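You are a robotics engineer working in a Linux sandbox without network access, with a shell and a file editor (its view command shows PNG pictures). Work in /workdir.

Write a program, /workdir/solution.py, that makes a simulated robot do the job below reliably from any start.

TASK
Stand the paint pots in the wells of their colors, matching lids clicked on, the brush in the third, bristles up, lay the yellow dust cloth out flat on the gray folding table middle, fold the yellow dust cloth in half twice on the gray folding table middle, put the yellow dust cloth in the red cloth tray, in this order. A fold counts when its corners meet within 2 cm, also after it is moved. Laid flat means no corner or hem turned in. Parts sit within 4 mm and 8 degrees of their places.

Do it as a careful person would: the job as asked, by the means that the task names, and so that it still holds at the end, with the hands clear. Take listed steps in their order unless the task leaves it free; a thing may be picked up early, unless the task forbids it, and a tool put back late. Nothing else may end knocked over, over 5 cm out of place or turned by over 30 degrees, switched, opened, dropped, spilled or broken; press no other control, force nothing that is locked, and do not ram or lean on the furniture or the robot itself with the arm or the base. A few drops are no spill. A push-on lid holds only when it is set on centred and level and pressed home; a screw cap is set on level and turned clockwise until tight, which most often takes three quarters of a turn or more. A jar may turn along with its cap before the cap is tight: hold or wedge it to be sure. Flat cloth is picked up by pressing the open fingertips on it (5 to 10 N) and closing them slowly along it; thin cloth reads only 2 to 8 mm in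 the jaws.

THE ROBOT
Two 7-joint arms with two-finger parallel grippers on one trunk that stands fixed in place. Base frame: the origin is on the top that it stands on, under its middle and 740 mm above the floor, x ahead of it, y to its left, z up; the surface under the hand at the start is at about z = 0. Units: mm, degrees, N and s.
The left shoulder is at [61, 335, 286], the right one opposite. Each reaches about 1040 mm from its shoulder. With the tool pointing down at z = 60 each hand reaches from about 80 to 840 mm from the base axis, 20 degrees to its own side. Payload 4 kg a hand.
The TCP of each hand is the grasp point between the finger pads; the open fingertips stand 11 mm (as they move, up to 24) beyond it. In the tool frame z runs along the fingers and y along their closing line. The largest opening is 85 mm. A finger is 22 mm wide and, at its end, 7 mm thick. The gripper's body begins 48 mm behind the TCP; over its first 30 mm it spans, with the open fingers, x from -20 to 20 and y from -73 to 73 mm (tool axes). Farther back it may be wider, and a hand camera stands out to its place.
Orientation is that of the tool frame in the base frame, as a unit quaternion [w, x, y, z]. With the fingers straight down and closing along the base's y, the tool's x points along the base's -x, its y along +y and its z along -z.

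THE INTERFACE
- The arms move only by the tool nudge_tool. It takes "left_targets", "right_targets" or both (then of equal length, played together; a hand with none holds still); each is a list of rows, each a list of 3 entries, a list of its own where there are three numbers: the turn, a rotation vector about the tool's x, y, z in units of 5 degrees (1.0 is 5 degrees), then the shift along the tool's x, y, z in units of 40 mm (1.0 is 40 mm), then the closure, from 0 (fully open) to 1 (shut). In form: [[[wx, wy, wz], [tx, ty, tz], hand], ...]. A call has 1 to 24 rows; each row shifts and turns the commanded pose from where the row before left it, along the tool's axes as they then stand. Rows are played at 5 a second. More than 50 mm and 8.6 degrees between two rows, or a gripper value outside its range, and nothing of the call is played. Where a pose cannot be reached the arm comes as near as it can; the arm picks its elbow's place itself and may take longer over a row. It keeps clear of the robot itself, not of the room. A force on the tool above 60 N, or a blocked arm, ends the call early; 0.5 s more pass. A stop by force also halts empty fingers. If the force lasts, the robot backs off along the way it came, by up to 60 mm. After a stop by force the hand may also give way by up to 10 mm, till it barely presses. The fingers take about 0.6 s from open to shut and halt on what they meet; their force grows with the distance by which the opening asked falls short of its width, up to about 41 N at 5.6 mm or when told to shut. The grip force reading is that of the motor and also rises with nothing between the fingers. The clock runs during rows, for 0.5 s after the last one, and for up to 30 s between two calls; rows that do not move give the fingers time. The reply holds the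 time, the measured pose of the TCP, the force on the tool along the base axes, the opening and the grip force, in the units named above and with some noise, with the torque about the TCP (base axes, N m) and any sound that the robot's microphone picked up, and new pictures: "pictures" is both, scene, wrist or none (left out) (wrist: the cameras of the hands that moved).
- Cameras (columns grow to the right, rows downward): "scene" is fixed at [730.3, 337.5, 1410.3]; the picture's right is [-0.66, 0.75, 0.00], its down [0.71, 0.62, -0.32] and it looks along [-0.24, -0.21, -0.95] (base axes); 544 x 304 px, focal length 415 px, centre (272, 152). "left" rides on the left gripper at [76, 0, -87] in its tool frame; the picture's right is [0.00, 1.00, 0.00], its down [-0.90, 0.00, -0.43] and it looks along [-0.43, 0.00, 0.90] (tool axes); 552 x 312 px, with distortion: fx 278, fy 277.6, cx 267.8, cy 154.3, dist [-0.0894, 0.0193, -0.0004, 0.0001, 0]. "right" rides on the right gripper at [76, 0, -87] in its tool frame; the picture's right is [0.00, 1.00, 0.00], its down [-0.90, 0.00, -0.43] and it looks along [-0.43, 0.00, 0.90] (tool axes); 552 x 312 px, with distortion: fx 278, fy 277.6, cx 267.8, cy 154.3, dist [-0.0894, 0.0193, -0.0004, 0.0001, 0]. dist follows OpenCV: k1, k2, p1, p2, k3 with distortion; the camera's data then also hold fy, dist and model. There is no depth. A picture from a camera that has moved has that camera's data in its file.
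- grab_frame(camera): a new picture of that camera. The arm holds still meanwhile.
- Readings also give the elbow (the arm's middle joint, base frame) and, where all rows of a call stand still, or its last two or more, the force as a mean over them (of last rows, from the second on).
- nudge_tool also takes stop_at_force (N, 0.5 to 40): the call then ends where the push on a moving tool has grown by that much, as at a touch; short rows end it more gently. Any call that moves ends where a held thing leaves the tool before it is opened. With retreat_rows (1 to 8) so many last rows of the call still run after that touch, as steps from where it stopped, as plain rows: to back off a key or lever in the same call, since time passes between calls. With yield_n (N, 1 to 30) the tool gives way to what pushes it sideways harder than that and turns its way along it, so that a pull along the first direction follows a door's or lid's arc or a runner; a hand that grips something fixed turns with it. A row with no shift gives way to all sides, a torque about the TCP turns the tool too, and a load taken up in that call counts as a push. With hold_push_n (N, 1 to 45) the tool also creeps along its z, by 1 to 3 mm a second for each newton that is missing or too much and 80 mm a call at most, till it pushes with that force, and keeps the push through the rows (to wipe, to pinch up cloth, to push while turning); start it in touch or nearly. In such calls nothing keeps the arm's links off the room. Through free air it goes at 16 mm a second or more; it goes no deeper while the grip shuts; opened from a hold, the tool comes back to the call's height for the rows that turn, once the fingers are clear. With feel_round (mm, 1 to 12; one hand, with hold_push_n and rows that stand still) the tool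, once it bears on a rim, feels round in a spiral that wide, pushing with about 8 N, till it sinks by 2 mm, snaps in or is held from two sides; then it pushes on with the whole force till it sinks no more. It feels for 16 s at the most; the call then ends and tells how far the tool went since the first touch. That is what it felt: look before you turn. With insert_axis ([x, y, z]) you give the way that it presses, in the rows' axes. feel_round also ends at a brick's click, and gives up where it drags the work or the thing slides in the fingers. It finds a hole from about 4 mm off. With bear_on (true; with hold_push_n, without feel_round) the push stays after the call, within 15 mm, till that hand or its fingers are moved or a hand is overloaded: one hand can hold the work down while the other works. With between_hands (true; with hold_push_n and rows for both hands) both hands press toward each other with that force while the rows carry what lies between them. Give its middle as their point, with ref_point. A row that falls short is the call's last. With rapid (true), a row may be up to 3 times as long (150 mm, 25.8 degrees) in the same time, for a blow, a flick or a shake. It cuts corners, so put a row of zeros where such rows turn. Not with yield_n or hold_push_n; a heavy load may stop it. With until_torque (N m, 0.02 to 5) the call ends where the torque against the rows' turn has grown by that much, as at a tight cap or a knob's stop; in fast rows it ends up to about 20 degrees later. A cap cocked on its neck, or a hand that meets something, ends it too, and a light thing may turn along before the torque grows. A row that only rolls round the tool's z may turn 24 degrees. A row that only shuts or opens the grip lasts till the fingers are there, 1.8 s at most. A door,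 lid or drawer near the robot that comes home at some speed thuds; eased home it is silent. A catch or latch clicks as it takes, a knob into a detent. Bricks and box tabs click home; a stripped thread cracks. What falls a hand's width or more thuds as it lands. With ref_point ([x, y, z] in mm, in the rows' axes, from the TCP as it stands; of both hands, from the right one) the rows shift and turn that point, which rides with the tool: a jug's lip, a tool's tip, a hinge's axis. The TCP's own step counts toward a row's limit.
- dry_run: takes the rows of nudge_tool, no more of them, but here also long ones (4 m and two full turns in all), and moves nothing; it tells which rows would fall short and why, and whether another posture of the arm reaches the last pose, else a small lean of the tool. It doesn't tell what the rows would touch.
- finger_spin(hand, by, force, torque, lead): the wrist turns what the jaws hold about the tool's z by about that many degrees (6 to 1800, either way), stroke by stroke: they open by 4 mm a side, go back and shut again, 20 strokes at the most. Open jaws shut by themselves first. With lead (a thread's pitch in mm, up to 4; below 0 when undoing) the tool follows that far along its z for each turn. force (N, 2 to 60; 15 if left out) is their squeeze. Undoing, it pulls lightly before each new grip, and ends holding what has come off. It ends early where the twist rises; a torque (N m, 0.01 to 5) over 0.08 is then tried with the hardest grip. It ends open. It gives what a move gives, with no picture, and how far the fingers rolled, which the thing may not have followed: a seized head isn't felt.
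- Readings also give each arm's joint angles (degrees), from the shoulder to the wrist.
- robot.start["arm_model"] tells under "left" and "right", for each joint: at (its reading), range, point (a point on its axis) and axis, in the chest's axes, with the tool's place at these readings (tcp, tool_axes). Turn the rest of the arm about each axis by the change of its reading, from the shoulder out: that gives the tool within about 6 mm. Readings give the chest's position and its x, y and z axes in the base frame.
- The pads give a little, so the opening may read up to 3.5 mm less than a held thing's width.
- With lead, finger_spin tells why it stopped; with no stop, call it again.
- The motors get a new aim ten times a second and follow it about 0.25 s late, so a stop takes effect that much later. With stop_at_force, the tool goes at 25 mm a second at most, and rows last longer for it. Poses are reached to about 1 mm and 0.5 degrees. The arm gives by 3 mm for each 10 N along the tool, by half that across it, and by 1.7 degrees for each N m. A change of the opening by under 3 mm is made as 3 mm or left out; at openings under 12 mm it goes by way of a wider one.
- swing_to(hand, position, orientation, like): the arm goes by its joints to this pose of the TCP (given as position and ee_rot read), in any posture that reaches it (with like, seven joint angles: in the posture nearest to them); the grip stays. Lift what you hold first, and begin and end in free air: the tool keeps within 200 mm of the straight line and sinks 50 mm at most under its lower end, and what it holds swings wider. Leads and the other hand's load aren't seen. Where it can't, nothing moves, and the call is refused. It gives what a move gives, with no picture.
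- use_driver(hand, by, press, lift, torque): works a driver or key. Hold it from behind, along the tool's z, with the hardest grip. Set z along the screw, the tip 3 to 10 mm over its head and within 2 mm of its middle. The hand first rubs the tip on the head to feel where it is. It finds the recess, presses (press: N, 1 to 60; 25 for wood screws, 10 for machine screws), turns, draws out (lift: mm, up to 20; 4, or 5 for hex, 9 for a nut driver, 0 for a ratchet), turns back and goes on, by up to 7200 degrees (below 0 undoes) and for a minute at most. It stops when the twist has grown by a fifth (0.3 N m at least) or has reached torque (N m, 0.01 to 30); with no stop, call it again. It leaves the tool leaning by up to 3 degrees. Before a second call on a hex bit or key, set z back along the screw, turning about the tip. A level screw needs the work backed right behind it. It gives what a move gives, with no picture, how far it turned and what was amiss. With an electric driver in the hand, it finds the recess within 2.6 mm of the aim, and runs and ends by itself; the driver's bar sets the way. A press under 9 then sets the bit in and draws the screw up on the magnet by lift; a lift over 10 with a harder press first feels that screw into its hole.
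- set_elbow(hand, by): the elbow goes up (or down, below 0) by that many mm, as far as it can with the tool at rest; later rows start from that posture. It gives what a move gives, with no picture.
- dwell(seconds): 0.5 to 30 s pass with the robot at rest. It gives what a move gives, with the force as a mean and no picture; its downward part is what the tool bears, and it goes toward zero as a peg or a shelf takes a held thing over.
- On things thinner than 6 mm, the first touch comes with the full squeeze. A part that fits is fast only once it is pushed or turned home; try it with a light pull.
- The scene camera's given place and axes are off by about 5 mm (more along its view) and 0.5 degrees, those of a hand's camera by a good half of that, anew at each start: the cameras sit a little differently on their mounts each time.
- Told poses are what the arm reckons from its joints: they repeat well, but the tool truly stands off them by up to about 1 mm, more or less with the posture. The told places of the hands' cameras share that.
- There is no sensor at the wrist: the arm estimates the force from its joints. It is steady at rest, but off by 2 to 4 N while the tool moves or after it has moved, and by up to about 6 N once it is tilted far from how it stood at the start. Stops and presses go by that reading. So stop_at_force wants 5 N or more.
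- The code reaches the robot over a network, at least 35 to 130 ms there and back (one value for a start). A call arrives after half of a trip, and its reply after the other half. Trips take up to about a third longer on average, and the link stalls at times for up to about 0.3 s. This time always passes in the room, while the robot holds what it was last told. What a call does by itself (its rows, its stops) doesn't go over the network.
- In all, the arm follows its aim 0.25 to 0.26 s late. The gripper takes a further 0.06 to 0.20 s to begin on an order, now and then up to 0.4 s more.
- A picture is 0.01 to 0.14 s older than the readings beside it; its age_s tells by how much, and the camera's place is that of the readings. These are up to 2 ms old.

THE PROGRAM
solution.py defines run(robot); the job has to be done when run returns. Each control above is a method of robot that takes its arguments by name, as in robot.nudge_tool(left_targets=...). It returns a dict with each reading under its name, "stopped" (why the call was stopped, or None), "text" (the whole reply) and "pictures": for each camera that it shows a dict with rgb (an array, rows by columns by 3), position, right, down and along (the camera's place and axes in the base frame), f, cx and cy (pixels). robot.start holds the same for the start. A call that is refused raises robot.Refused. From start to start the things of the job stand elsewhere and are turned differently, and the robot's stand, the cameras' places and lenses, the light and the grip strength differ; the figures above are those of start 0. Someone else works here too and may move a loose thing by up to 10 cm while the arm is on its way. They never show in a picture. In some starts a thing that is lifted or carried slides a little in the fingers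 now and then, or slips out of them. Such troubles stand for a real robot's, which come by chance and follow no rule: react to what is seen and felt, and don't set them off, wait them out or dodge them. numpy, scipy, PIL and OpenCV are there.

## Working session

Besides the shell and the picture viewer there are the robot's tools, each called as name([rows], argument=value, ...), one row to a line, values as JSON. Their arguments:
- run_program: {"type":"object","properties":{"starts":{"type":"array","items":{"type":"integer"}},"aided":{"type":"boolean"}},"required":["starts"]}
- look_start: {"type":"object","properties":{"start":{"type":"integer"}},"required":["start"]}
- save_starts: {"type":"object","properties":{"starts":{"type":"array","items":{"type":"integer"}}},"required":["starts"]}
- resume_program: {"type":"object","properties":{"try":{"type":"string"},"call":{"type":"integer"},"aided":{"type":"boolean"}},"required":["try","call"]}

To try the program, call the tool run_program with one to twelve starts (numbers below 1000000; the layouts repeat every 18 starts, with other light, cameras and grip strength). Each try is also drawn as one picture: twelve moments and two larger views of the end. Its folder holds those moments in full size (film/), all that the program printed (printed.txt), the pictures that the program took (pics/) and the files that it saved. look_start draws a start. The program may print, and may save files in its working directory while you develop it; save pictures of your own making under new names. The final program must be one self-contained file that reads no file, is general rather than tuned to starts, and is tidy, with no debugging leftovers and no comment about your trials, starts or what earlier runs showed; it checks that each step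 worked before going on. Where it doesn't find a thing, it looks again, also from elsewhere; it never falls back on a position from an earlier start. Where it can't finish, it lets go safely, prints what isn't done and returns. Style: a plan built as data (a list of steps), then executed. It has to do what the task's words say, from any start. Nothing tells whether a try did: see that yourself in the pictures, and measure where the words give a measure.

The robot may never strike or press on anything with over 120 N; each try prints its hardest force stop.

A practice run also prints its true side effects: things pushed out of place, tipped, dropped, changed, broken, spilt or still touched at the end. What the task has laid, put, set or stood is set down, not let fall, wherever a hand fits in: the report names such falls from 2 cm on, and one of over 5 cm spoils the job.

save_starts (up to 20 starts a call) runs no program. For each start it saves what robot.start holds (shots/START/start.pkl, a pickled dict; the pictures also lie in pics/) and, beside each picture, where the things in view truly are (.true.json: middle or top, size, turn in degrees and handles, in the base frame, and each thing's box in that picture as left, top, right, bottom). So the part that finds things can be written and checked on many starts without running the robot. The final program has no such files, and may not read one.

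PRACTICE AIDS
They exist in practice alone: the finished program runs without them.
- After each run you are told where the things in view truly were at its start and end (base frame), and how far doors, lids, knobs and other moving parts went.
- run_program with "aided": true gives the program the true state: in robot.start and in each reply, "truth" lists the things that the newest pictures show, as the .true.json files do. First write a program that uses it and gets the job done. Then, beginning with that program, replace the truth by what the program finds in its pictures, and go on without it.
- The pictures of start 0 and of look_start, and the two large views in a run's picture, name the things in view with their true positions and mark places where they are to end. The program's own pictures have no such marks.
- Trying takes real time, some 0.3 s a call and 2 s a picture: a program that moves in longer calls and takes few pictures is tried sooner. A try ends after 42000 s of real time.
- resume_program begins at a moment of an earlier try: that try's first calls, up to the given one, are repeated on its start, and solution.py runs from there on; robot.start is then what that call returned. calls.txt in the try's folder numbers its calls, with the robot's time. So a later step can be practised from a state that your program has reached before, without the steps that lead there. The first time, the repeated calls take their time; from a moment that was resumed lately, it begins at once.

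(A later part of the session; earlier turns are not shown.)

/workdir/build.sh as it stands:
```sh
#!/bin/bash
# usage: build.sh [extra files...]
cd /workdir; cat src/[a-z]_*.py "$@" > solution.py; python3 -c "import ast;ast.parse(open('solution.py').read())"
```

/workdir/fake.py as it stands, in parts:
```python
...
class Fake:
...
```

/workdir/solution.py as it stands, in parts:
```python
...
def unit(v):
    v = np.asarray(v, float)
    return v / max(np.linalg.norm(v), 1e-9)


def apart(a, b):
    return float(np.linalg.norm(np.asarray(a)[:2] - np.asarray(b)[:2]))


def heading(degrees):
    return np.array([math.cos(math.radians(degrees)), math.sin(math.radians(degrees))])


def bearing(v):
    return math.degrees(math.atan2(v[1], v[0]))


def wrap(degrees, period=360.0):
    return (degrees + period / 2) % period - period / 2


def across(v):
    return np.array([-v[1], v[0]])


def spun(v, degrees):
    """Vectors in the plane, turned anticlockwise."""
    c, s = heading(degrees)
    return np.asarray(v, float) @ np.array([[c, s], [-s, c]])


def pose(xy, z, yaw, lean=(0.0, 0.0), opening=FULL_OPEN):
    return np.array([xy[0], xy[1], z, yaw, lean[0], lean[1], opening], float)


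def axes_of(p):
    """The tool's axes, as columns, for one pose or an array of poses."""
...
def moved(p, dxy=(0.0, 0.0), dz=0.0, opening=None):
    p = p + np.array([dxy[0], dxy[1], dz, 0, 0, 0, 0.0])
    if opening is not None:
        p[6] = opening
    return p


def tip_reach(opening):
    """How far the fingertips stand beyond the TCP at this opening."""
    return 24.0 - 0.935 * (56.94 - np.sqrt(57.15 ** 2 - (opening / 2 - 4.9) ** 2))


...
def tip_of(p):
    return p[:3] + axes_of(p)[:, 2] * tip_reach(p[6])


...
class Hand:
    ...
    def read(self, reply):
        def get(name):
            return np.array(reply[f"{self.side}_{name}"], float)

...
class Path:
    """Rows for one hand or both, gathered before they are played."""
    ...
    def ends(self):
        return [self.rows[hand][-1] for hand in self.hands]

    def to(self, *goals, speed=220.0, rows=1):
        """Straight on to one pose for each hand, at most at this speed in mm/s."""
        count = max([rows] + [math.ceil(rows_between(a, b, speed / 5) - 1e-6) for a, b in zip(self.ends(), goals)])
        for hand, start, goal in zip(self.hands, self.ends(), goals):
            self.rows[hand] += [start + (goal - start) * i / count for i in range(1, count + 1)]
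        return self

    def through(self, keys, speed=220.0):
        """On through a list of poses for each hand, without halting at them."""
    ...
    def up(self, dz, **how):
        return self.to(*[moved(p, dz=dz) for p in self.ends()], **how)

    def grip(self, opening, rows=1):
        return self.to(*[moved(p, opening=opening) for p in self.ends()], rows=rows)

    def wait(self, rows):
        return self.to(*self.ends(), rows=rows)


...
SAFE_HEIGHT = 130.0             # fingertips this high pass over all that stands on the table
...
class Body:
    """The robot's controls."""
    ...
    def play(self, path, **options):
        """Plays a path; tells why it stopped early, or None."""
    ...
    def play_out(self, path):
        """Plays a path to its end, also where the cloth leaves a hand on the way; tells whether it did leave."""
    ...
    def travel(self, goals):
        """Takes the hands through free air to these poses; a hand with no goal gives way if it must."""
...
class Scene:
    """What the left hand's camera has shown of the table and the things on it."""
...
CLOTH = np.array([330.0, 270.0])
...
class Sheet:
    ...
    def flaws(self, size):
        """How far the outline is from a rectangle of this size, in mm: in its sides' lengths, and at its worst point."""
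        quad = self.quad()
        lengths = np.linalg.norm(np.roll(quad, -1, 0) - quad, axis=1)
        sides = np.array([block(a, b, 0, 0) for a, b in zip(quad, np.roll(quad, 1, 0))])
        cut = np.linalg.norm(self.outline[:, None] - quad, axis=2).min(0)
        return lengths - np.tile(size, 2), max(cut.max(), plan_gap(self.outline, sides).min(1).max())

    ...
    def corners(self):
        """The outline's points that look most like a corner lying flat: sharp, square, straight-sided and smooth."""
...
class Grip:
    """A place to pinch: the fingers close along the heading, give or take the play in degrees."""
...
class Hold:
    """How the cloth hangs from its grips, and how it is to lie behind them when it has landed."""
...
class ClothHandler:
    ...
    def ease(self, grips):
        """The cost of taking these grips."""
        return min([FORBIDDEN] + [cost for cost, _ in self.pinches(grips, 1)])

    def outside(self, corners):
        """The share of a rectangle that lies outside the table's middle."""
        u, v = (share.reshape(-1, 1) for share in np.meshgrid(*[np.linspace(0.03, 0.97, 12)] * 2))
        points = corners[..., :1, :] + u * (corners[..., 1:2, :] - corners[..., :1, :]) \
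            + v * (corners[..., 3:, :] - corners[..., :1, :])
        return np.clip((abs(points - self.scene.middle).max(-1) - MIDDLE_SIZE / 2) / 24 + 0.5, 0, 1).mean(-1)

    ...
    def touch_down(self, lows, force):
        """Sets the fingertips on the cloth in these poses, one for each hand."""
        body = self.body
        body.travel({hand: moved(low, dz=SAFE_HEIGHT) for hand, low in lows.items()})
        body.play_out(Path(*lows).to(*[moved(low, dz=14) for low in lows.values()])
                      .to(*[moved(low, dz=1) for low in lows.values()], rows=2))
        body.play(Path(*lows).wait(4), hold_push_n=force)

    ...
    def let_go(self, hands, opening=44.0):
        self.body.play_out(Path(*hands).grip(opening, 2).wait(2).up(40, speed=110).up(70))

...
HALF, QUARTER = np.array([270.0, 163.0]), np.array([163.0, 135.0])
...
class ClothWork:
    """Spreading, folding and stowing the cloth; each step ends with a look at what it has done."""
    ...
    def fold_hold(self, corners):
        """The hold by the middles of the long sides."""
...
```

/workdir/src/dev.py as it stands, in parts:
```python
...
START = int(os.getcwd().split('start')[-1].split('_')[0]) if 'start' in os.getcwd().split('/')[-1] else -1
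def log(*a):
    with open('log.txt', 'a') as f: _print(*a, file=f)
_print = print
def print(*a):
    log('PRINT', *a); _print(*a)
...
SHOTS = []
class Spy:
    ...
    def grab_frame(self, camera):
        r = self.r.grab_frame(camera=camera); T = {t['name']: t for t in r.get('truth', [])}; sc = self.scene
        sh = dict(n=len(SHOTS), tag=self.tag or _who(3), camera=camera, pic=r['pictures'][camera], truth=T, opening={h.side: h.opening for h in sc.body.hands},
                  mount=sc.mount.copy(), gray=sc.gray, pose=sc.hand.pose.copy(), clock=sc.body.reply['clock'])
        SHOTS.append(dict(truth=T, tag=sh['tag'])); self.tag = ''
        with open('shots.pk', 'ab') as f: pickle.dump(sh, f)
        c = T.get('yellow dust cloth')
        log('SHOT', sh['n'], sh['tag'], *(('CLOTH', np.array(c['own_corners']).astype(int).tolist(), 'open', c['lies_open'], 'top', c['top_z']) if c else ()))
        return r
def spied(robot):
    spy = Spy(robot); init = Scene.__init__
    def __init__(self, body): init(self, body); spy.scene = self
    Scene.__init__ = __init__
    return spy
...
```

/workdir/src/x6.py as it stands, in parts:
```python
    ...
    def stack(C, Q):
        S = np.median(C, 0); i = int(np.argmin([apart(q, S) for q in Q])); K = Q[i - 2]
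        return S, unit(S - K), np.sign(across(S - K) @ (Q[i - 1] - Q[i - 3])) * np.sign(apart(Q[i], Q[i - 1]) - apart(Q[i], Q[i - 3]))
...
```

```bash
cd /workdir; sed -n 26,127p src/x3.py | cut -c1-260
```

```text
    mid = np.array(T['pot holder']['centre'][:2]) - (400, 34); tray = T['red cloth tray']
    b.blocks = lambda: tray_blocks(tray) + [block(mid + (350, 34), mid + (450, 34), 50, 100)]
    H = ClothHandler(b, mid)
    V = [12, 30, 48, 66, 84, 102, 120, 138, 156, 174, 192, 210].index(START)
    G2 = 'ABCD'[V % 4]; G4 = 'ABCD'[(V + V // 4) % 4]; mode = V // 4
    log('VARIANT', G2, G4, mode)
    def see(hand, tag):
        for cam in (hand.side, 'scene', b.other(hand).side):
            c = truth(b, cam, tag).get('yellow dust cloth')
            if c: return np.array(c['own_corners'])[:, :2], np.array(c['corners'])[:, :2]
    def look(tag, at, hand=L):
        yaw = 15 if hand is L else 30
        b.travel({hand: view_pose(at + heading(yaw) * -50, 380, yaw), b.other(hand): b.rest_pose(b.other(hand))})
        return see(hand, tag)
    def pinch(taken, tag, watch):
        H.pinch(taken, lambda s: [truth(b, h.side, tag + s) for h in taken if watch]); log('GRIP', tag, [h.opening for h in taken])
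    def do(holds, tag, watch=False, **kw):
        plans = [(p, h) for h in holds for p in [H.plan(h, **kw)] if p]
        if not plans: log('NO PLAN', tag); return None
        (cost, taken, flights, shape), hold = min(plans, key=lambda p: p[0][0])
        log('PLAN', tag, round(cost, 1), 'cpu', 0, shape.round().tolist(), 'out', H.outside(shape).round(2), {h.side: w[-1].round().tolist() for h, (g, w) in taken.items()})
        pinch(taken, tag, watch)
        H.fly(flights)
        if watch: truth(b, list(taken)[0].side, tag + 'h')
        H.let_go(list(taken), min(44, hold.grips[0].opening + 2))
        return shape
    def end_grips(Q, k):
        """Q: open corner of end 0, crease corner of end 0, crease corner of end 1, open corner of end 1"""
        Q = Q if k == 0 else Q[::-1]
        return [stack_grip(Q[i], bearing(unit(Q[i - 1] - Q[i]) + unit(Q[i + 1] - Q[i])), 44, 4, G2) for i in (0, 1)]
    def side_hold(Q):
        op, push, inset = {'A': (56, 7, 14), 'B': (40, 12, 14), 'C': (40, 7, 5), 'D': (40, 4, 14)}[G2]
        h = fold_hold(Q, longside(Q), op, inset, release=(18, -35))
        for g in h.grips: g.push = push; g.height = 4
        return h
    def classic(S):
        best = None; d = unit(S[1] - S[0])
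        for k in (0, 1):
            grips = end_grips(S, k); P = S if k == 0 else S[::-1]; e = unit(P[3] - P[0])
            for cost, taken in H.pinches(grips, 6):
                fl = {h: [] for h in taken}; splays = [(8, 8), (4, 28), (28, 4), (20, 20)]
                for sp in splays:
                    for h, (g, w) in taken.items():
                        i = [x is g for x in grips].index(True); out = unit(e + d * (2 * i - 1))
                        goal = P[3 - i] - out * 32; turn = -2 * wrap(bearing(d * (1 - 2 * i)) - g.heading)
                        keys = np.array([pose(g.held + (goal - g.held) * f, z, w[-1, 3] + turn * t, opening=0) for f, z, t in ((.08, 45, .1), (.3, 88, .35), (.55, 98, .65), (.8, 70, .9), (.96, 32, 1), (1, 15, 1))])
                        keys[:, 4:6] = easy_leans(h, keys[:, :3], np.outer([.7, 1, 1, 1, .7, .5], d * (1 - 2 * i) * sp[i]))
                        fl[h].append(np.vstack([w[-1:], by_tips(keys)]))
                fl = {h: np.array(v) for h, v in fl.items()}
                c = cost + b.rate(fl) + [0, .5, .5, .5]; n = np.argmin(c)
                if not best or c[n] < best[0]: best = (c[n], taken, {h: v[n:n + 1] for h, v in fl.items()}, k, e, grips)
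        return best or (1000,)
    after2 = (lambda Q: H.ease(side_hold(Q).grips)) if mode == 2 else (lambda Q: classic(Q[[3, 0, 1, 2]])[0])
    f1 = lambda Q: fold_hold(Q, longside(Q), 40, 12, release=(18, -35), after=after2)
    b.travel({L: b.rest_pose(L), R: b.rest_pose(R)})
    shape = do([corner_hold(C, 3, 2, 270, 330, 40, release=[(18, 0), (12, 25)][V % 2], after=lambda Q: H.ease(f1(Q).grips))], 'drape1')
    C, Q = look('flat1', shape.mean(0))
    u = unit(C[3] + C[2] - C[0] - C[1]); F = np.array([C[0], C[1], C[1] + u * 329, C[0] + u * 329])
    if min(apart(C[0], C[3]), apart(C[1], C[2])) < 300: F = np.array([C[3] - u * 325, C[2] - u * 325, C[2] + u * 4, C[3] + u * 4])
    shape = do([f1(F)], 'fold1')
    if shape is None: return
    C, Q = look('fold1', shape.mean(0)); log('RES fold1', (C[3] - C[0]).round(), (C[2] - C[1]).round())
    K = [(C[0] + C[3]) / 2, (C[1] + C[2]) / 2]; d = unit(across(K[1] - K[0])); d *= np.sign((Q.mean(0) - K[0]) @ d)
    depth = min(166, ((Q - K[0]) @ d).max())
    S = np.array([K[0], K[0] + d * depth, K[1] + d * depth, K[1]])
    if mode == 2:
        shape = do([side_hold(S)], 'fold2', True)
        if shape is None: return
    else:
        best = classic(S)
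        if not best or best[0] >= 100: log('NO PLAN fold2'); return
        c, taken, fl, k, e, grips = best; hands = list(taken)
        log('PLAN', 'fold2', round(c, 1), 'cpu', 0, rectangle(S.mean(0) + e * 67, bearing(e), 135, 165).round().tolist(), 'end', k, 'e', e, 'd', d, [h.side for h in hands])
        pinch(taken, 'fold2', True)
        b.play(Path(*hands).through([fl[h][0, 1:4] for h in hands], 110)); truth(b, hands[0].side, 'fold2m')
        b.play(Path(*hands).through([fl[h][0, 4:] for h in hands], 90).wait(1)); [truth(b, h.side, 'fold2h') for h in hands]
        b.play(Path(*hands).grip(34, 2).wait(2)); truth(b, hands[0].side, 'fold2o')
        p = Path(*hands)
        if mode == 1: p.to(*[moved(h.aim, unit(e + d * (2 * i - 1)) * 42, 2) for i, h in enumerate(hands)], speed=70)
        b.play(p.up(40, speed=110).up(70))
        shape = S + e * 67
    C, Q = look('fold2', shape.mean(0)); log('RES fold2', (C - C.mean(0)).round().tolist())
    i = int(np.argmin([apart(q, C.mean(0)) for q in Q])); Q = np.roll(Q, -i, 0)
    if apart(Q[0], Q[3]) > apart(Q[0], Q[1]): Q = Q[[0, 3, 2, 1]]
    inward = bearing(unit(Q[1] - Q[0]) + unit(Q[3] - Q[0])); tip = C.mean(0) + heading(inward) * ((C - C.mean(0)) @ heading(inward)).min()
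    grip = stack_grip(tip, inward, 60, 8, G4); tc = np.array(tray['centre'][:2]); rows = []
    TH = False
    if V % 3 == 0:
        other = stack_grip(Q[1], bearing(unit(Q[0] - Q[1]) + unit(Q[2] - Q[1])), 60, 8, G4, 20)
        hold = Hold([grip, other], apart(Q[0], Q[1]) - 46, 100, 22, bearing(Q[3] - Q[0]), release=(20, 0))
        rows = [(k % 2 * 0.5, *(tc + heading(tray['yaw'] + 90 * k) * (52, 46)[k % 2]), tray['yaw'] + 90 * k) for k in range(4)]
        TH = H.plan(hold, landings=(np.array(rows), np.zeros((4, 4, 2))), profile=glide(hold.drop) + (0, 4))
    if not TH:
        rows = []
        hold = Hold([grip], 0, 160, 0, inward + 180 - 180, release=(20, 0))
        chir = np.sign(across(Q[1] - Q[0]) @ (Q[3] - Q[0]))
        for k in range(4):
            a = tray['yaw'] + 90 * k; K = tc - heading(a) * 82 - heading(a + 90 * chir) * 68; inw = a + 45 * chir
            rows.append((k % 2 * 1.0, *(K + heading(inw) * 34), inw + 180))
    rows = np.array(rows)
    do([hold], 'tray', True, landings=(rows, np.array([rectangle(tc + 50 * k, 0, 100, 100) for k in range(4)])), profile=glide(hold.drop) + (0, 4))
    C, Q = look('tray', tc, R); log('RES tray', (C - C.mean(0)).round().tolist())
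```

```bash
cd /workdir; sed -n 1,215p src/e_parts.py; cat fake.py t_fake.py
```

```text
# ---------------------------------------------------------------- looking about

SURVEY = (((430, 330), 450, 0), ((640, 300), 450, 0), ((540, 20), 430, -20))
FURTHER = (((560, 440), 340, 30), ((700, 160), 340, -10), ((340, 400), 340, 20), ((400, 130), 340, -20),
           ((700, 420), 340, 10), ((480, -120), 380, -40), ((260, 60), 400, -20))
HALF_TABLE = np.array([540.0, 450.0])


class Scene:
    """What the left hand's camera has shown of the table and the things on it."""

    def __init__(self, body):
        self.body, self.hand = body, body.left
        self.mount, self.gray = np.zeros(6), None
        self.holder, self.tray = Holder(), Tray()
        self.parts = {part.name: part for part in (
            Pot("cream pot", "cream"), Pot("green pot", "green"), Lid("cream lid", "cream"), Lid("green lid", "green"),
            Brush("brush", "handle"))}
        self.seated, self.heap, self.middle = [], [], None
        body.things = self.blocks

    def blocks(self, without=()):
        things = [thing for thing in (self.holder, self.tray, *self.parts.values()) if thing not in without]
        return [piece for thing in things if thing.xy is not None for piece in thing.blocks] + self.heap

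    def shoot(self):
        picture = self.body.robot.grab_frame(camera="left")["pictures"]["left"]
        view = View(picture, self.hand.opening, self.mount, np.ones(3) if self.gray is None else self.gray)
        if self.gray is None:
            colours = view.plan(0, view.place, 150, 5)[1].reshape(-1, 3)
            shade, red, blue = np.median(colours, 0)
            self.gray = np.exp(shade + np.array([red, 0, blue]))
            view.balance(self.gray)
        return view

    def look(self, xy, height, yaw=None, tilt=CAMERA_TILT, ahead=0.0):
        """A picture from above with this place so far ahead of its middle, taken in an easy pose near the one asked for."""
        hand = self.hand
        yaw = hand.outward(xy) / 2 if yaw is None else yaw
        options = np.array(list(itertools.product((0, -25, 25, -50, 50, -80, 80), (0, -8, 8, -16, 16, -24), (0, -40))))
        poses = np.array([view_pose(xy[:2] - heading(yaw + turn) * ahead, height + lower, yaw + turn, tilt + more)
                          for turn, more, lower in options])
        costs = self.body.rate({hand: poses[:, None]}) + ((options / [50, 12, 40]) ** 2).sum(1)
        self.body.travel({hand: poses[np.argmin(costs)]})
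        self.body.play(Path(hand).wait(1))
        return self.shoot()

    def follow_holder(self, view):
        seen = self.holder.find(view)
        for part in self.seated if seen else ():
            part.xy = self.holder.well(part.colour)
        return seen

    def assign(self, parts, views, near, reach, foot=0.0):
        """Seeks these parts round a place, no two of them on one spot; gives those that were found."""
        grid = np.mgrid[-reach:reach:4.0, -reach:reach:4.0].reshape(2, -1).T + near[:2]
        taken = [piece for thing in (self.holder, *self.parts.values()) if thing not in parts and thing.xy is not None
                 and not (foot and thing is self.holder) for piece in thing.blocks]
        grid = grid[plan_gap(grid, np.array(taken)).min(1) > 6] if taken else grid
        options = [[(score, xy) for score, xy in sightings(part, views, grid, foot) if score > part.LEAST_MATCH]
                   + [(0.0, None)] for part in parts]

        def worth(choice):
            places = [xy for _, xy in choice if xy is not None]
            return sum(score for score, _ in choice) - any(apart(a, b) < 32 for a, b in itertools.combinations(places, 2))

        found = []
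        for part, (_, xy) in zip(parts, max(itertools.product(*options), key=worth)):
            if xy is not None:
                part.xy, part.foot = xy, foot
                found.append(part)
        return found

    def mark_heap(self, views):
        """Notes where the crumpled cloth lies, to keep clear of it."""
        cells = np.zeros((0, 2))
        for view in views:
            grid, colours, seen = view.plan(10, (320, 80), 360, 6)
            cells = np.vstack([cells, grid[opened((likeness(colours, "yellow") > 0.4) & seen, 1)]])
        spots, counts = np.unique(np.round(cells / 45) * 45, axis=0, return_counts=True)
        self.heap = [block(xy, xy, 20, 35) for xy in spots[counts > 30]]

    def survey(self):
        """Finds the table's edges and all that stands on it, and learns how the camera sits."""
        body, parts = self.body, list(self.parts.values())
        body.travel({self.hand: view_pose(*SURVEY[0]), body.right: body.rest_pose(body.right)})
        views, calibrated = [], False
        for count, spot in enumerate(SURVEY + FURTHER, 1):
            views.append(self.look(*spot))
            for box in (self.holder, self.tray):
                if box.xy is None or apart(box.xy, views[-1].place) < 200:
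                    box.find(views[-1], views[-1].place, 400)
            if count < len(SURVEY) or self.holder.xy is None:
                continue
            if not calibrated:
                calibrated = self.calibrate()
                for view in views:
                    view.mount(self.mount)
            edges = table_edge(views, 0, (100, 480)), table_edge(views, 1, (280, 680))
            if len(self.assign(parts, views, np.array([520, 200]), 420)) == len(parts) and None not in edges \
                    and self.tray.xy is not None:
                break
        if self.holder.xy is None or None in edges:
            raise Trouble("the pot holder or the table's edges were not found")
        self.middle = np.array(edges) - HALF_TABLE
        body.table = table_top(edges[1])
        self.mark_heap(views)

    def calibrate(self):
        """Learns how the camera sits from pictures of the holder from four sides."""
        views = []
        for yaw, height, tilt in ((-100, 250, 20), (-10, 240, 25), (80, 250, 20), (10, 250, 5)):
            views.append(self.look(self.holder.xy, height, yaw, tilt))
            self.holder.find(views[-1])
        mount, miss = self.holder.calibrate(views)
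        if miss < 1.5:
            self.mount = mount
            views[-1].mount(mount)
            self.holder.find(views[-1])
        return miss < 1.5

    def seek(self, part):
        """Looks for a loose part: where it was last known, and then all over the table."""
        views, was = [], part.xy
        for spot in (((was, 330),) if was is not None else ()) + SURVEY + FURTHER:
            views.append(self.look(*spot))
            if apart(views[-1].place, self.holder.xy) < 160:
                self.follow_holder(views[-1])
            loose = [other for other in self.parts.values() if other not in self.seated
                     and (other is part or other.xy is not None and apart(other.xy, views[-1].place) < 200)]
            for foot in (0.0, self.holder.TOP):
                near, reach = (self.holder.xy, 100) if foot else (views[-1].place, 400)
                if part in self.assign([part] if foot else loose, views[-1:], near, reach, foot):
                    return
        raise Trouble(f"the {part.name} was not found")


# ---------------------------------------------------------------- handling pots, lids and the brush

class PartHandler:
    """The left hand's work with things that stand."""

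    def __init__(self, scene):
        self.scene, self.body, self.hand = scene, scene.body, scene.hand
        self.grasp = None                                   # the held part's foot and axis, in the tool's axes

    @staticmethod
    def held_at(part, xy, foot, yaw, lean, room=0.0):
        """The hand's pose when the part stands so in its fingers, which are open by some room."""
        p = tip_pose(xy, foot + part.GRIP + 11 * math.sin(math.radians(abs(lean))), yaw, heading(yaw) * lean, part.WIDTH)
        return moved(p, heading(yaw) * math.tan(math.radians(lean)) * min(12.0, (part.HEIGHT - part.GRIP) / 2),
                     opening=min(FULL_OPEN, part.WIDTH + room))

    def seat(self, part):
        """Where a part belongs: the place, the height of the rim that it has to pass, and that of its underside."""
        holder = self.scene.holder
        if isinstance(part, Lid):
            return self.pot_of(part).xy, holder.FLOOR + Pot.HEIGHT, holder.FLOOR + Pot.HEIGHT - Lid.DEPTH
        return holder.well(part.colour), holder.TOP, holder.FLOOR

    def pot_of(self, lid):
        return self.scene.parts[f"{lid.colour} pot"]

    def others(self, part):
        return self.scene.blocks([part, self.pot_of(part)] if isinstance(part, Lid) else [part])

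    def holds(self, part):
        """The cheapest way to hold a part from where it stands to its seat: two headings and a lean."""
        hand, leans, row = self.hand, (0, -7, 7, -14, 14, -22, 22, -30, 30), self.scene.holder.yaw
        goal, _, floor = self.seat(part)
        picks = hand.outward(part.xy) + np.arange(-135, 136, 15)
        places = np.array([yaw + turn for yaw in hand.yaws(goal, row) for turn in (0, -20, 20)])
        costs = []
        for xy, foot, yaws, room, back in ((part.xy, part.foot, picks, 26, 0), (goal, floor, places, 14, 45)):
            lows = [self.held_at(part, xy, foot, yaw, lean, room) for lean in leans for yaw in yaws]
            ways = [[moved(low, -heading(low[3]) * back, 110 - back), moved(low, dz=25), low] for low in lows]
            costs.append(Rehearsal(hand, ways, [self.body.table] + self.others(part), steps=1).cost.reshape(len(leans), -1))
        total = costs[0][:, :, None] + costs[1][:, None] + (np.array(leans)[:, None, None] / 7) ** 2 \
            + ((picks[:, None] - places) / 120) ** 2 + ((picks[:, None] - hand.aim[3]) / 150) ** 2 \
            + (wrap(places - row) / 25) ** 2
        lean, pick, place = np.unravel_index(np.argmin(total), total.shape)
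        if total.min() >= FORBIDDEN:
            raise Trouble(f"no way to hold the {part.name}")
        return picks[pick], places[place], leans[lean]

    def still_there(self, part, within):
        """Measures a part that stands under the hand; tells whether it was near where it was thought to be."""
        view, was = self.scene.shoot(), part.xy
        place, share = part.fit(view, part.place)
        if share < 0.55 and self.scene.assign([part], [view], was, 140, part.foot):
            place, share = part.fit(view, part.place)
        if share < 0.45:
            raise Trouble(f"the {part.name} is not where it was")
        part.xy = place[:2]
        return apart(part.xy, was) < within

    def pick(self, part):
        """Closes the fingers on a part; gives the heading with which to set it down."""
        body, hand = self.body, self.hand
        for _ in range(4):
            yaw, end_yaw, lean = self.holds(part)

            def low(room=26):
                return self.held_at(part, part.xy, part.foot, yaw, lean, room)

            body.travel({hand: moved(low(FULL_OPEN), dz=max(105, part.HEIGHT + 35) - part.GRIP)})
            if not self.still_there(part, 12):
                continue
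            body.play(Path(hand).to(moved(low(), dz=part.HEIGHT - part.GRIP + 14)).wait(1))
            if not self.still_there(part, 8):
                continue
            body.play(Path(hand).to(moved(low(), dz=part.HEIGHT - part.GRIP + 6)))
            if body.play(Path(hand).to(low(), speed=25), stop_at_force=12) or not self.still_there(part, 3):
"""A kinematic stand-in for the robot, to check plans offline."""
import pickle,numpy as np
from scipy.spatial.transform import Rotation
class Fake:
    class Refused(Exception): pass
    def __init__(s,n,M,truth=None):
        import glob,json
        s.start=pickle.load(open(f'/workdir/shots/{n%18}/start.pkl','rb')); s.M=M
        T={}
        for f in glob.glob(f'/workdir/shots/{n%18}/**/*.true.json',recursive=True):
            d=json.load(open(f)); d=d if isinstance(d,list) else d.get('things',d)
            for t in d: T[t['name']]=t
        s.T=T; s.start['truth']=list(T.values()); s.r=dict(s.start); s.r['text']=''; s.r['stopped']=None; s.r['clock']=0.
        s.h={k:M['Hand'](k,s.start) for k in('left','right')}
        s.st={k:[h.pose[:3].copy(),M['axes_of'](h.pose),h.joints.copy(),85.] for k,h in s.h.items()}
    def out(s):
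        for k,(p,R,q,w) in s.st.items():
            t,A,_,_=s.h[k].model.forward(q[None]); x,y,z,ww=Rotation.from_matrix(A[0]).as_quat()
            s.r.update({k+'_position':t[0],k+'_ee_rot':[ww,x,y,z],k+'_joint angles':np.degrees(q),k+'_gripper_width':max(w,3.)})
        return dict(s.r)
    def nudge_tool(s,left_targets=None,right_targets=None,**o):
        for k,rows in(('left',left_targets),('right',right_targets)):
            if rows is None: continue
            assert 1<=len(rows)<=24
            p,R,q,w=s.st[k]
            for a,t,c in rows:
                assert np.linalg.norm(a)*5<=8.6 and np.linalg.norm(t)*40<=50,(a,t)
                p=p+R@np.array(t)*40; R=R@Rotation.from_rotvec(np.array(a)*5,degrees=True).as_matrix(); w=85*(1-c)
                q=s.h[k].model.follow(q[None],s.M['pose_of'](p,R,0,w)[None],12)[0][0]
            s.st[k]=[p,R,q,w]
        s.r['clock']+=len(left_targets or right_targets)*.2+.6
        return s.out()
    def _up(s,k):
        p,R,q,w=s.st[k]; s.h[k].read(s.out()); s.st[k][2]=s.h[k].model.upright(s.h[k].pose[None])[0]
    def set_elbow(s,hand,by): s._up(hand); s.r['clock']+=2; return s.out()
    def swing_to(s,hand,position,orientation,like):
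        w,x,y,z=orientation; s.st[hand][:3]=np.array(position),Rotation.from_quat([x,y,z,w]).as_matrix(),np.radians(like); s.r['clock']+=6; return s.out()
    def grab_frame(s,camera): return dict(pictures=s.start['pictures'],truth=list(s.T.values()),text='')
import sys,os,time
os.environ['OMP_NUM_THREADS']='1'
import lib,numpy as np,cv2
from fake import Fake
src=open('solution.py').read(); os.makedirs('/tmp/fk',exist_ok=True)
def heap_view(n):
    if os.path.exists(f'/workdir/runs/005_start{n}/shots.pkl'):
        sh=[x for x in lib.shots('005',n) if x['tag']=='top']
        if sh:
            v=lib.View(sh[0]['pic'],85,np.zeros(6),np.ones(3)); v.balance(np.median(v.rgb[v.clear>0],0)); return v
for n in map(int,sys.argv[1:]):
    M={}; exec(src,M); globals().update({k:v for k,v in M.items() if k in 'Body Scene ClothWork ClothHandler rectangle spun Trouble table_top Sheet Corner bearing unit tip_of'.split()})
    r=Fake(n,M); b=Body(r); sc=Scene(b); T=r.T; hc=np.array(T['pot holder']['centre'][:2]); sc.middle=hc-(400,34); b.table=table_top(sc.middle[1]+450)
    sc.holder.xy=hc; sc.tray.xy=np.array(T['red cloth tray']['centre'][:2]); sc.tray.yaw=T['red cloth tray']['yaw']; sc.tray.find=lambda *a:True
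    for p in sc.parts.values(): p.xy=sc.holder.well(p.colour); p.foot=47 if 'lid' in p.name else 5
    st=dict(poly=None); hv=heap_view(n); C=np.array(T['yellow dust cloth']['own_corners'])[:,:2]
    if hv is None: st['poly']=C; st['true']=True
    class V:
        def plan(s,z,centre,reach,step):
            if st['poly'] is None: return hv.plan(z,centre,reach,step)
            line=np.arange(-reach,reach+.5); g=np.stack(np.meshgrid(centre[0]+line,centre[1]+line,indexing='ij'),-1); m=np.zeros(g.shape[:2],'u1')
            cv2.fillPoly(m,[np.round(st['poly']-g[0,0])[:,::-1].astype('i4')],1)
            return g,(m[...,None]*np.array([0,.24,-1.3])).astype('f4'),np.ones(m.shape,bool)
    sc.shoot=V
    W=ClothWork(sc); H=W.handler; lay,drag,pinch,plan,pe,tf=H.lay,H.drag,H.pinch,H.plan,W.pat_end,W.tray_flight; out=[]
    def _plan(hold):
        t=time.time(); p=plan(hold); k='fold1' if hold.body is None else f'{len(hold.grips)}c'
        out.append(f"{k}:"+(f"{p[0]:.0f} at {p[3].mean(0).round().astype(int)} c{bearing(p[3][0]-p[3][3]):.0f} out{H.outside(p[3]):.2f}" if p else 'none')+f' {time.time()-t:.0f}s'); st['hold']=hold; return p
    def _lay(p):
        lay(p); Q=p[3]; u=unit(Q[0]-Q[3]); L=163 if st['hold'].body is None else 600-st['hold'].width
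        st['poly']=rectangle(Q.mean(0),bearing(u),L,st['hold'].width) if len(p[1])==2 else np.array([(Q[0]+Q[1])/2,Q[0]*.4+Q[3]*.6,(Q[2]+Q[3])/2,Q[1]*.6+Q[2]*.4]); return True
    def _pinch(taken,fl):
        pinch(taken,fl)
        if next(iter(taken.values()))[0].scoop:
            h=W.corners; st['poly']=np.array([(h[0]+h[3])/2,(h[1]+h[2])/2,h[2],h[3]]); out.append(f'fold2:{W.turn_over(h,44)[0]:.0f}')
        return np.array([6.,6.])
    def _drag(c,g): drag(c,g); st['poly']=g; out.append('drag')
    def _tf():
        k,o=tf(); st['poly']=rectangle(sc.tray.xy,sc.tray.yaw,163,135); out.append(f'tray:{b.rate({b.left:k[None]})[0]:.0f}'); return k,o
    H.plan,H.lay,H.pinch,H.drag,W.tray_flight=_plan,_lay,_pinch,_drag,_tf
    sw=r.swing_to
    def _sw(**k): out.append('SWING'); return sw(**k)
    r.swing_to=_sw; pat=H.pat
    def _pat(*a):
        t=r.r['clock']; pat(*a)
        if t==r.r['clock']: out.append('NOPAT')
    H.pat=_pat
    try:
        for f in (W.lay_flat,W.fold_once,W.fold_again,W.stow): f()
    except Trouble as t: out.append(f'TROUBLE {t}')
    print(n,'' if hv else '(true)',sc.middle.astype(int),round(r.r['clock']),'s |',' | '.join(out),flush=True)
```

```bash
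cd /workdir
cat > src/x9.py <<'E'
LIST = [12, 28, 48, 46, 84, 64, 120, 138, 156, 174, 192, 210]
def jaw_rows(path, widths, anchors=None, share=0.7):
    starts = path.ends(); w0 = starts[0][6]; prev = w0
    for w in widths:
        rows = []
        for i, p in enumerate(starts):
            q = moved(p, (0, 0) if anchors is None else anchors[i] * (w0 - w) / 2, opening=w)
            q[:3] -= axes_of(p)[:, 2] * (share * (tip_reach(prev) - tip_reach(w0)) + 0.02 * len(path.rows[path.hands[0]]) * np.sign(w0 - w) * 0)
            rows.append(q)
        path.to(*rows); prev = w
    return path
def steps(a, b, size=4.0):
    n = max(1, int(abs(b - a) / size)); return list(np.linspace(a, b, n + 1)[1:])
def shut(b, hands, force, to=0.0, size=4.0):
    w0 = hands[0].aim[6]
    b.play(jaw_rows(Path(*hands), steps(w0, max(to, 10), size) + ([0.0] if to == 0 else [])), hold_push_n=force)
def unpinch(b, hands, width, force, anchors=None):
    path = jaw_rows(Path(*hands), [12.0] + steps(12, width, 6), anchors, 1.0)
    b.play(path, **(dict(hold_push_n=force) if force else {}))
def T_cloth(b, cams, tag):
    c = None
    for cam in cams:
        b.robot.tag = tag; r = b.robot.grab_frame(camera=cam); c = SHOTS[-1]['truth'].get('yellow dust cloth') or c
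    if not c:
        b.robot.tag = tag; b.robot.grab_frame(camera='scene'); c = SHOTS[-1]['truth'].get('yellow dust cloth')
    return np.array(c['own_corners']), c
def dd(C, *pairs): return ' '.join(f'{i}{j}:{np.linalg.norm(C[i] - C[j]):.0f}' for i, j in pairs)
def ideal(C):
    """the flat rectangle, from corners 0 and 1 (never pinched) and the others"""
    u = unit(C[3, :2] + C[2, :2] - C[0, :2] - C[1, :2]); v = unit(C[1, :2] - C[0, :2]); n = across(v) * np.sign(across(v) @ u)
    return np.array([C[0, :2], C[1, :2], C[1, :2] + n * 331, C[0, :2] + n * 331])
def experiment(robot):
    V = LIST.index(START) if START in LIST else 0
    b = Body(robot); sc = Scene(b); sc.survey(); W = ClothWork(sc); H = W.handler; sc.heap = []; W.near = sc.middle + (40, -30)
    w, centre = ((36, 22), (40, 26), (44, 31), (30, 21))[V % 4]; press = (4, 9, 0)[V // 4]
    log('RES variant', V, 'corner', w, centre, 'press', press)
    def see(h, tag):
        robot.tag = tag; s = W.see(h); c = SHOTS[-1]['truth']['yellow dust cloth']; return np.array(c['own_corners']), c, s
    def hold2(Q, op):
        Q = np.roll(Q, -int(apart(Q[1], Q[2]) > apart(Q[0], Q[1])), 0); a, e = Q[:2].mean(0), Q[2:].mean(0); line = unit(e - a)
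        return Hold([Grip(xy, bearing(line) + 90, op, height=3.0, upright=6) for xy in (a + line * 14, e - line * 14)], apart(a, e) - 30, 137 - op / 2, op / 2 - 8, 165, lean=-40)
    def hold1(Q):
        h = W.fold_hold(Q); h.straight = 0; h.bias = (-2.0, (-2.0, 0.0, 2.0)[V % 3]); h.after = lambda half: H.ease(hold2(half, 85).grips)
        for g in h.grips: g.opening = (40, 54)[V % 2]
        h.drop = 165 - h.grips[0].opening / 2
        return h
    C, c, s = see(400, 'heap')
    grips = []
    for k in (3, 2):
        near = min(s.corners(), key=lambda c: apart(c.xy, C[k])); inward = near.inward if apart(near.xy, C[k]) < 10 else bearing(s.centre - C[k, :2])
        log('RES corner', k, 'seen-true along', round((near.xy - C[k, :2]) @ heading(inward), 1), 'across', round((near.xy - C[k, :2]) @ heading(inward + 90), 1))
        grips.append(Grip(C[k, :2] + heading(inward) * centre, inward, w, 0))
    lead = centre * 0.707
    hold = Hold(grips, 273 - 2 * lead - 2, 331 - lead - w / 4, lead, 273, bearing(s.centre - C[2:, :2].mean(0)), after=lambda Q: H.ease(hold1(Q).grips))
    _, taken, flights, shape = H.plan(hold); hands = list(taken)
    for attempt in range(2):
        H.touch_down({h: flights[h][0] for h in hands}, 8); shut(b, hands, 8); b.play_out(Path(*hands).up(25, speed=80))
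        C1, c = T_cloth(b, [h.side for h in hands], 'corner lifted'); log('RES cornergrip', [h.opening for h in hands], 'z', C1[[3, 2], 2])
        if min(h.opening for h in hands) > 0.8: break
        b.play(Path(*hands).up(-22, speed=80)); unpinch(b, hands, w, 4); b.play(Path(*hands).up(40)); C1, c = T_cloth(b, [h.side for h in hands], 'again')
        for h, k in zip(hands, (3, 2)): flights[h][0, :2] += C1[k, :2] - C[k, :2] + heading(taken[h][0].heading) * 3
    keys = np.array([flights[h][1:] for h in hands]); slack = keys.copy(); line = keys[0, :, :2] - keys[1, :, :2]; line /= np.linalg.norm(line, axis=1, keepdims=True)
    slack[0, 1:5, :2] -= line[1:5] * 22; slack[1, 1:5, :2] += line[1:5] * 22
    b.play_out(Path(*hands).through(slack[:, :1], 150).through(slack[:, 1:5], 200))
    gap = lambda: apart(tip_of(hands[0].pose), tip_of(hands[1].pose)); g0 = gap(); sp = (8, 12, 18)[V % 3]
    st = b.play(Path(*hands).to(moved(hands[0].aim, line[4] * 38), moved(hands[1].aim, -line[4] * 38), speed=sp), stop_at_force=6)
    log('RES stretch speed', sp, 'from', round(g0), 'to', round(gap()), 'planned', round(hold.span), [h.force.round(1).tolist() for h in hands], [h.opening for h in hands], (st or '')[:60])
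    b.play_out(Path(*hands).through(keys[:, 4:6], 100).wait(1))
    course = unit(shape[0] - shape[3])
    b.play_out(Path(*hands).through(keys[:, 6:8], 150).through(keys[:, 8:], 90).to(*[moved(k[-1], course * 12, -13 + abs(k[-1, 4:6]).max() * 0.17) for k in keys], speed=50))
    if press: b.play(Path(*hands).wait(3), hold_push_n=press)
    anchors = [axes_of(h.aim)[:2, 1] * -np.sign(axes_of(h.aim)[:2, 1] @ course) for h in hands]
    unpinch(b, hands, w + 2, press, anchors)
    C1, c = T_cloth(b, [h.side for h in hands], 'unpinched')
    b.play_out(Path(*hands).up(26, speed=90)); C2, c2 = T_cloth(b, [h.side for h in hands], 'unpinched up')
    b.play_out(Path(*hands).grip(0, 2).up(-23, speed=70)); b.play(Path(*hands).wait(7), hold_push_n=15); b.play_out(Path(*hands).up(30, speed=90))
    C3, c3 = T_cloth(b, [h.side for h in hands], 'patted'); b.play_out(Path(*hands).up(70))
    for tag, X, k in (('unpinched', C1, c), ('up', C2, c2), ('patted', C3, c3)): log('RES', tag, dd(X, (0, 3), (1, 2), (2, 3), (0, 1)), 'z', X[:, 2], 'top', k['top_z'], k['lies_open'])
    W.near = shape.mean(0); C, c, s = see(480, 'flat'); log('RES flaws', *s.flaws(CLOTH))
    F = ideal(C); plan = H.plan(hold1(F))
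    if not plan: return log('RES no plan for fold 1')
    _, taken, flights, shape = plan; hands = list(taken); keys = np.array([flights[h][1:] for h in hands])
    H.touch_down({h: flights[h][0] for h in hands}, 8); shut(b, hands, 8); b.play_out(Path(*hands).up(25, speed=80)); log('RES grip1', [h.opening for h in hands])
    b.play_out(Path(*hands).through(keys[:, :1], 130).through(keys[:, 1:6], 190).wait(4)); b.play_out(Path(*hands).through(keys[:, 6:8], 150).through(keys[:, 8:], 90)); H.let_go(hands)
    W.near = shape.mean(0); C, c, s = see(380, 'half'); course = unit(shape[0] - shape[3]); frame = np.c_[course, across(course)]
    mid = np.mean([g.xy for g, _ in taken.values()], 0); turn = wrap(bearing(course) - bearing(across(taken[hands[0]][0].xy - mid)), 180); before = spun(course, -turn)
    low = (3, 2) if (F[3] - F[0]) @ before > 0 else (0, 1); top = (3 - low[0], 3 - low[1])
    log('RES fold1 skew', (-2, 0, 2)[V % 3], 'course', round(bearing(course)), 'low', low, 'low-top (ahead,left)', [((C[i, :2] - C[j, :2]) @ frame).round().tolist() for i, j in zip(low, top)], 'z', C[:, 2], 'top', c['top_z'])
    kinds = 'abcdefgh'; order = [kinds[(V + 3 * k + V // 8) % 8] for k in range(3)] + ['bcad'[V % 4]]
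    for n, kind in enumerate(order):
        op = dict(a=54, b=85, c=85, d=54, e=85, f=70, g=40, h=24)[kind]
        K = [(C[0, :2] + C[3, :2]) / 2, (C[1, :2] + C[2, :2]) / 2]; wd = unit(across(K[1] - K[0])); wd *= np.sign(course @ wd)
        S = np.array([K[0], K[1], K[1] + wd * 165, K[0] + wd * 165]); hold = hold2(S, op); plan = H.plan(hold)
        if not plan: return log('RES no plan for fold 2')
        _, taken, flights, shape2 = plan; hands = list(taken); keys = np.array([flights[h][1:] for h in hands]); cams = [h.side for h in hands]
        lows = {h: flights[h][0] for h in hands}; t0 = b.reply['clock']
        if n == 0: b.travel({h: moved(p, dz=SAFE_HEIGHT) for h, p in lows.items()})
        else: b.play_out(Path(*hands).to(*[moved(p, dz=45) for p in lows.values()]))
        b.play_out(Path(*hands).to(*[moved(p, dz=14) for p in lows.values()]))
        def down(hs):
            b.play_out(Path(*hs).to(*[moved(lows[h], dz=1) for h in hs], rows=2)); b.play(Path(*hs).wait(3), hold_push_n=8)
        if kind in 'de':
            down(hands[1:]); shut(b, hands[1:], 8); b.play_out(Path(hands[1]).up(25, speed=80)); T_cloth(b, cams[:1], 'pre-ridge')
            down(hands[:1]); shut(b, hands[:1], 8); b.play_out(Path(hands[1]).up(-24, speed=80))
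        else:
            down(hands)
            if kind in 'cgh':
                shut(b, hands, 8, dict(c=50.0, g=0.0, h=0.0)[kind]); again = dict(c=72.0, g=34.0, h=32.0)[kind]; w1 = hands[0].aim[6]
                b.play_out(Path(*hands).up(7, speed=60).to(*[moved(h.aim, dz=7 + tip_reach(again) - tip_reach(w1), opening=again) for h in hands], rows=2))
                b.play_out(Path(*hands).up(-6, speed=40)); b.play(Path(*hands).wait(3), hold_push_n=8)
            shut(b, hands, 8)
        o1 = [h.opening for h in hands]; C1, c1 = T_cloth(b, cams, f'shut {kind}')
        b.play_out(Path(*hands).up(30, speed=70)); o2 = [h.opening for h in hands]; C2, c2 = T_cloth(b, cams[:1], f'lifted {kind}')
        e = unit(K[1] - K[0]); mv = lambda X: ((X[:, :2] - C[:, :2]) @ e).round().astype(int)[[*top, *low]].tolist()
        log('RES try', n, kind, 'shut', o1, 'top', c1['top_z'], 'moved(top,low)', mv(C1), '| lifted', o2, mv(C2), 't', round(b.reply['clock'] - t0))
        if n < 3:
            b.play_out(Path(*hands).up(-29, speed=60)); b.play(Path(*hands).wait(2), hold_push_n=6)
            unpinch(b, hands, min(85, op + dict(c=0, g=30, h=30).get(kind, 2)), 6); b.play_out(Path(*hands).up(40, speed=100))
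            C, c = T_cloth(b, cams[:1], 'undone'); log('RES undone', dd(C, (0, 1), (2, 3), (0, 3), (1, 2)), 'top', c['top_z'])
    b.play_out(Path(*hands).through(keys[:, :1], 130).through(keys[:, 1:6], 190).wait(4)); C1, c = T_cloth(b, cams, 'hang2'); o = [h.opening for h in hands]
    b.play_out(Path(*hands).through(keys[:, 6:8], 130).through(keys[:, 8:], 80)); course = unit(shape2[0] - shape2[3])
    b.play_out(Path(*hands).grip(36, 2).wait(1).to(*[moved(h.aim, course * 40, 30, 36) for h in hands], speed=80).up(80))
    W.near = shape2.mean(0); C, c, s = see(280, 'quarter'); D = (C[:, :2] - C[:, :2].mean(0)) @ np.c_[course, across(course)]
    log('RES fold2', order[-1], o, 'spread', round(max(np.linalg.norm(p - q) for p in C for q in C)), 'ahead', D[:, 0].round(), 'left', D[:, 1].round(), 'z', C[:, 2], 'top', c['top_z'], 'flaws', *s.flaws(QUARTER))
def run(robot):
    try: experiment(spied(robot))
    except Exception: log('RES CRASH', traceback.format_exc()); _print('CRASH')
E
python3 - <<'E'
import re
s=open('/workdir/src/dev.py').read()
s=s.replace("opening={h.side: h.opening for h in sc.body.hands},","opening={h.side: h.opening for h in sc.body.hands}, poses={h.side: h.pose.copy() for h in sc.body.hands},")
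open('/workdir/src/dev.py','w').write(s)
E
./build.sh src/dev.py src/x9.py
cat > t_x.py <<'E'
"""dry test of an experiment build on the kinematic stand-in"""
import sys,os,numpy as np,cv2,types
import lib
from fake import Fake
src=open('/workdir/solution.py').read()
for n in map(int,sys.argv[1:]):
    d=f'/tmp/fk/x_start{n}'; os.makedirs(d,exist_ok=True); os.chdir(d)
    for f in ('log.txt','shots.pk'):
        if os.path.exists(f): os.remove(f)
    M={}; exec(src,M); r=Fake(n,M); T=r.T; cl=T['yellow dust cloth']
    def survey(sc):
        hc=np.array(T['pot holder']['centre'][:2]); sc.middle=hc-(400,34); sc.body.table=M['table_top'](sc.middle[1]+450); sc.holder.xy=hc
        sc.tray.xy=np.array(T['red cloth tray']['centre'][:2]); sc.tray.yaw=T['red cloth tray']['yaw']; sc.tray.find=lambda *a:True; sc.gray=np.ones(3)
    M['Scene'].survey=survey
    st=dict(n=0,shape=None,poly=np.array(cl['own_corners'])[:,:2],hold=None)
    class V:
        def plan(s,z,centre,reach,step):
            line=np.arange(-reach,reach+.5); g=np.stack(np.meshgrid(centre[0]+line,centre[1]+line,indexing='ij'),-1); m=np.zeros(g.shape[:2],'u1')
            cv2.fillPoly(m,[np.round(st['poly']-g[0,0])[:,::-1].astype('i4')],1)
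            return g,(m[...,None]*np.array([0,.24,-1.3])).astype('f4'),np.ones(m.shape,bool)
    def shoot(sc):
        Q=st['shape']
        if Q is not None:
            st['poly']=Q; L=M['apart'](Q[0],Q[3]); C=Q[[3,2,1,0]] if L>200 else Q[[3,2,2,3]] if L>150 else Q[[3,3,3,3]]
            cl['own_corners']=np.c_[C,np.ones(4)].tolist(); st['shape']=None
        sc.body.robot.grab_frame(camera='left'); return V()
    M['Scene'].shoot=shoot
    plan=M['ClothHandler'].plan
    def _plan(self,hold):
        p=plan(self,hold); st['shape']=p and p[3]; print('plan',p and (round(p[0]),p[3].mean(0).round(),round(M['bearing'](p[3][0]-p[3][3])),round(self.outside(p[3]),2))); return p
    M['ClothHandler'].plan=_plan
    M['run'](r); print(n,'clock',r.r['clock']); os.system("grep -A12 'RES CRASH' log.txt; grep -c RES log.txt; grep SWING log.txt")
E
time python3 t_x.py 12 28 48 46 84 64 120 138
```

```text
19
12
19
12
19
12
19
12
plan (0, array([270.,  70.]), -90, np.float64(0.0))
plan (2, array([270., 100.]), -75, np.float64(0.0))
plan (3, array([310., 100.]), 15, np.float64(0.0))
plan (3, array([310., 100.]), 15, np.float64(0.0))
plan (3, array([310., 100.]), 15, np.float64(0.0))
plan (3, array([310., 100.]), 15, np.float64(0.0))
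12 clock 164.40000000000003
plan (0, array([250., 100.]), -45, np.float64(0.01))
plan (2, array([270.,  70.]), -30, np.float64(0.0))
plan None
28 clock 82.80000000000001
plan (0, array([250., 100.]), -45, np.float64(0.01))
plan (1, array([270.,  70.]), -15, np.float64(0.0))
plan (1, array([270.,  70.]), 60, np.float64(0.0))
plan (1, array([270.,  70.]), 60, np.float64(0.0))
plan (2, array([250.,  70.]), -75, np.float64(0.0))
plan (2, array([250.,  70.]), -75, np.float64(0.0))
48 clock 173.4
plan (1, array([250., 100.]), -30, np.float64(0.0))
plan (2, array([270., 100.]), -15, np.float64(0.0))
plan None
46 clock 84.80000000000001
plan (0, array([270.,  70.]), -90, np.float64(0.0))
plan (2, array([270., 100.]), -75, np.float64(0.0))
plan (3, array([310., 100.]), 15, np.float64(0.0))
plan (3, array([310., 100.]), 15, np.float64(0.0))
plan (3, array([310., 100.]), 15, np.float64(0.0))
plan (3, array([310., 100.]), 15, np.float64(0.0))
84 clock 172.40000000000003
plan (0, array([250., 100.]), -45, np.float64(0.01))
plan (2, array([270.,  70.]), -30, np.float64(0.0))
plan None
64 clock 81.80000000000001
plan (0, array([250., 100.]), -45, np.float64(0.01))
plan (1, array([270.,  70.]), -15, np.float64(0.0))
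plan (2, array([270.,  70.]), -75, np.float64(0.0))
plan (1, array([270.,  70.]), 60, np.float64(0.0))
plan (1, array([270.,  70.]), 60, np.float64(0.0))
plan (2, array([250.,  70.]), -75, np.float64(0.0))
120 clock 186.6
plan (0, array([270.,  70.]), -90, np.float64(0.0))
plan (2, array([270., 100.]), -75, np.float64(0.0))
plan None
138 clock 77.0
real	0m58.293s
user	0m50.382s
sys	0m7.983s
```

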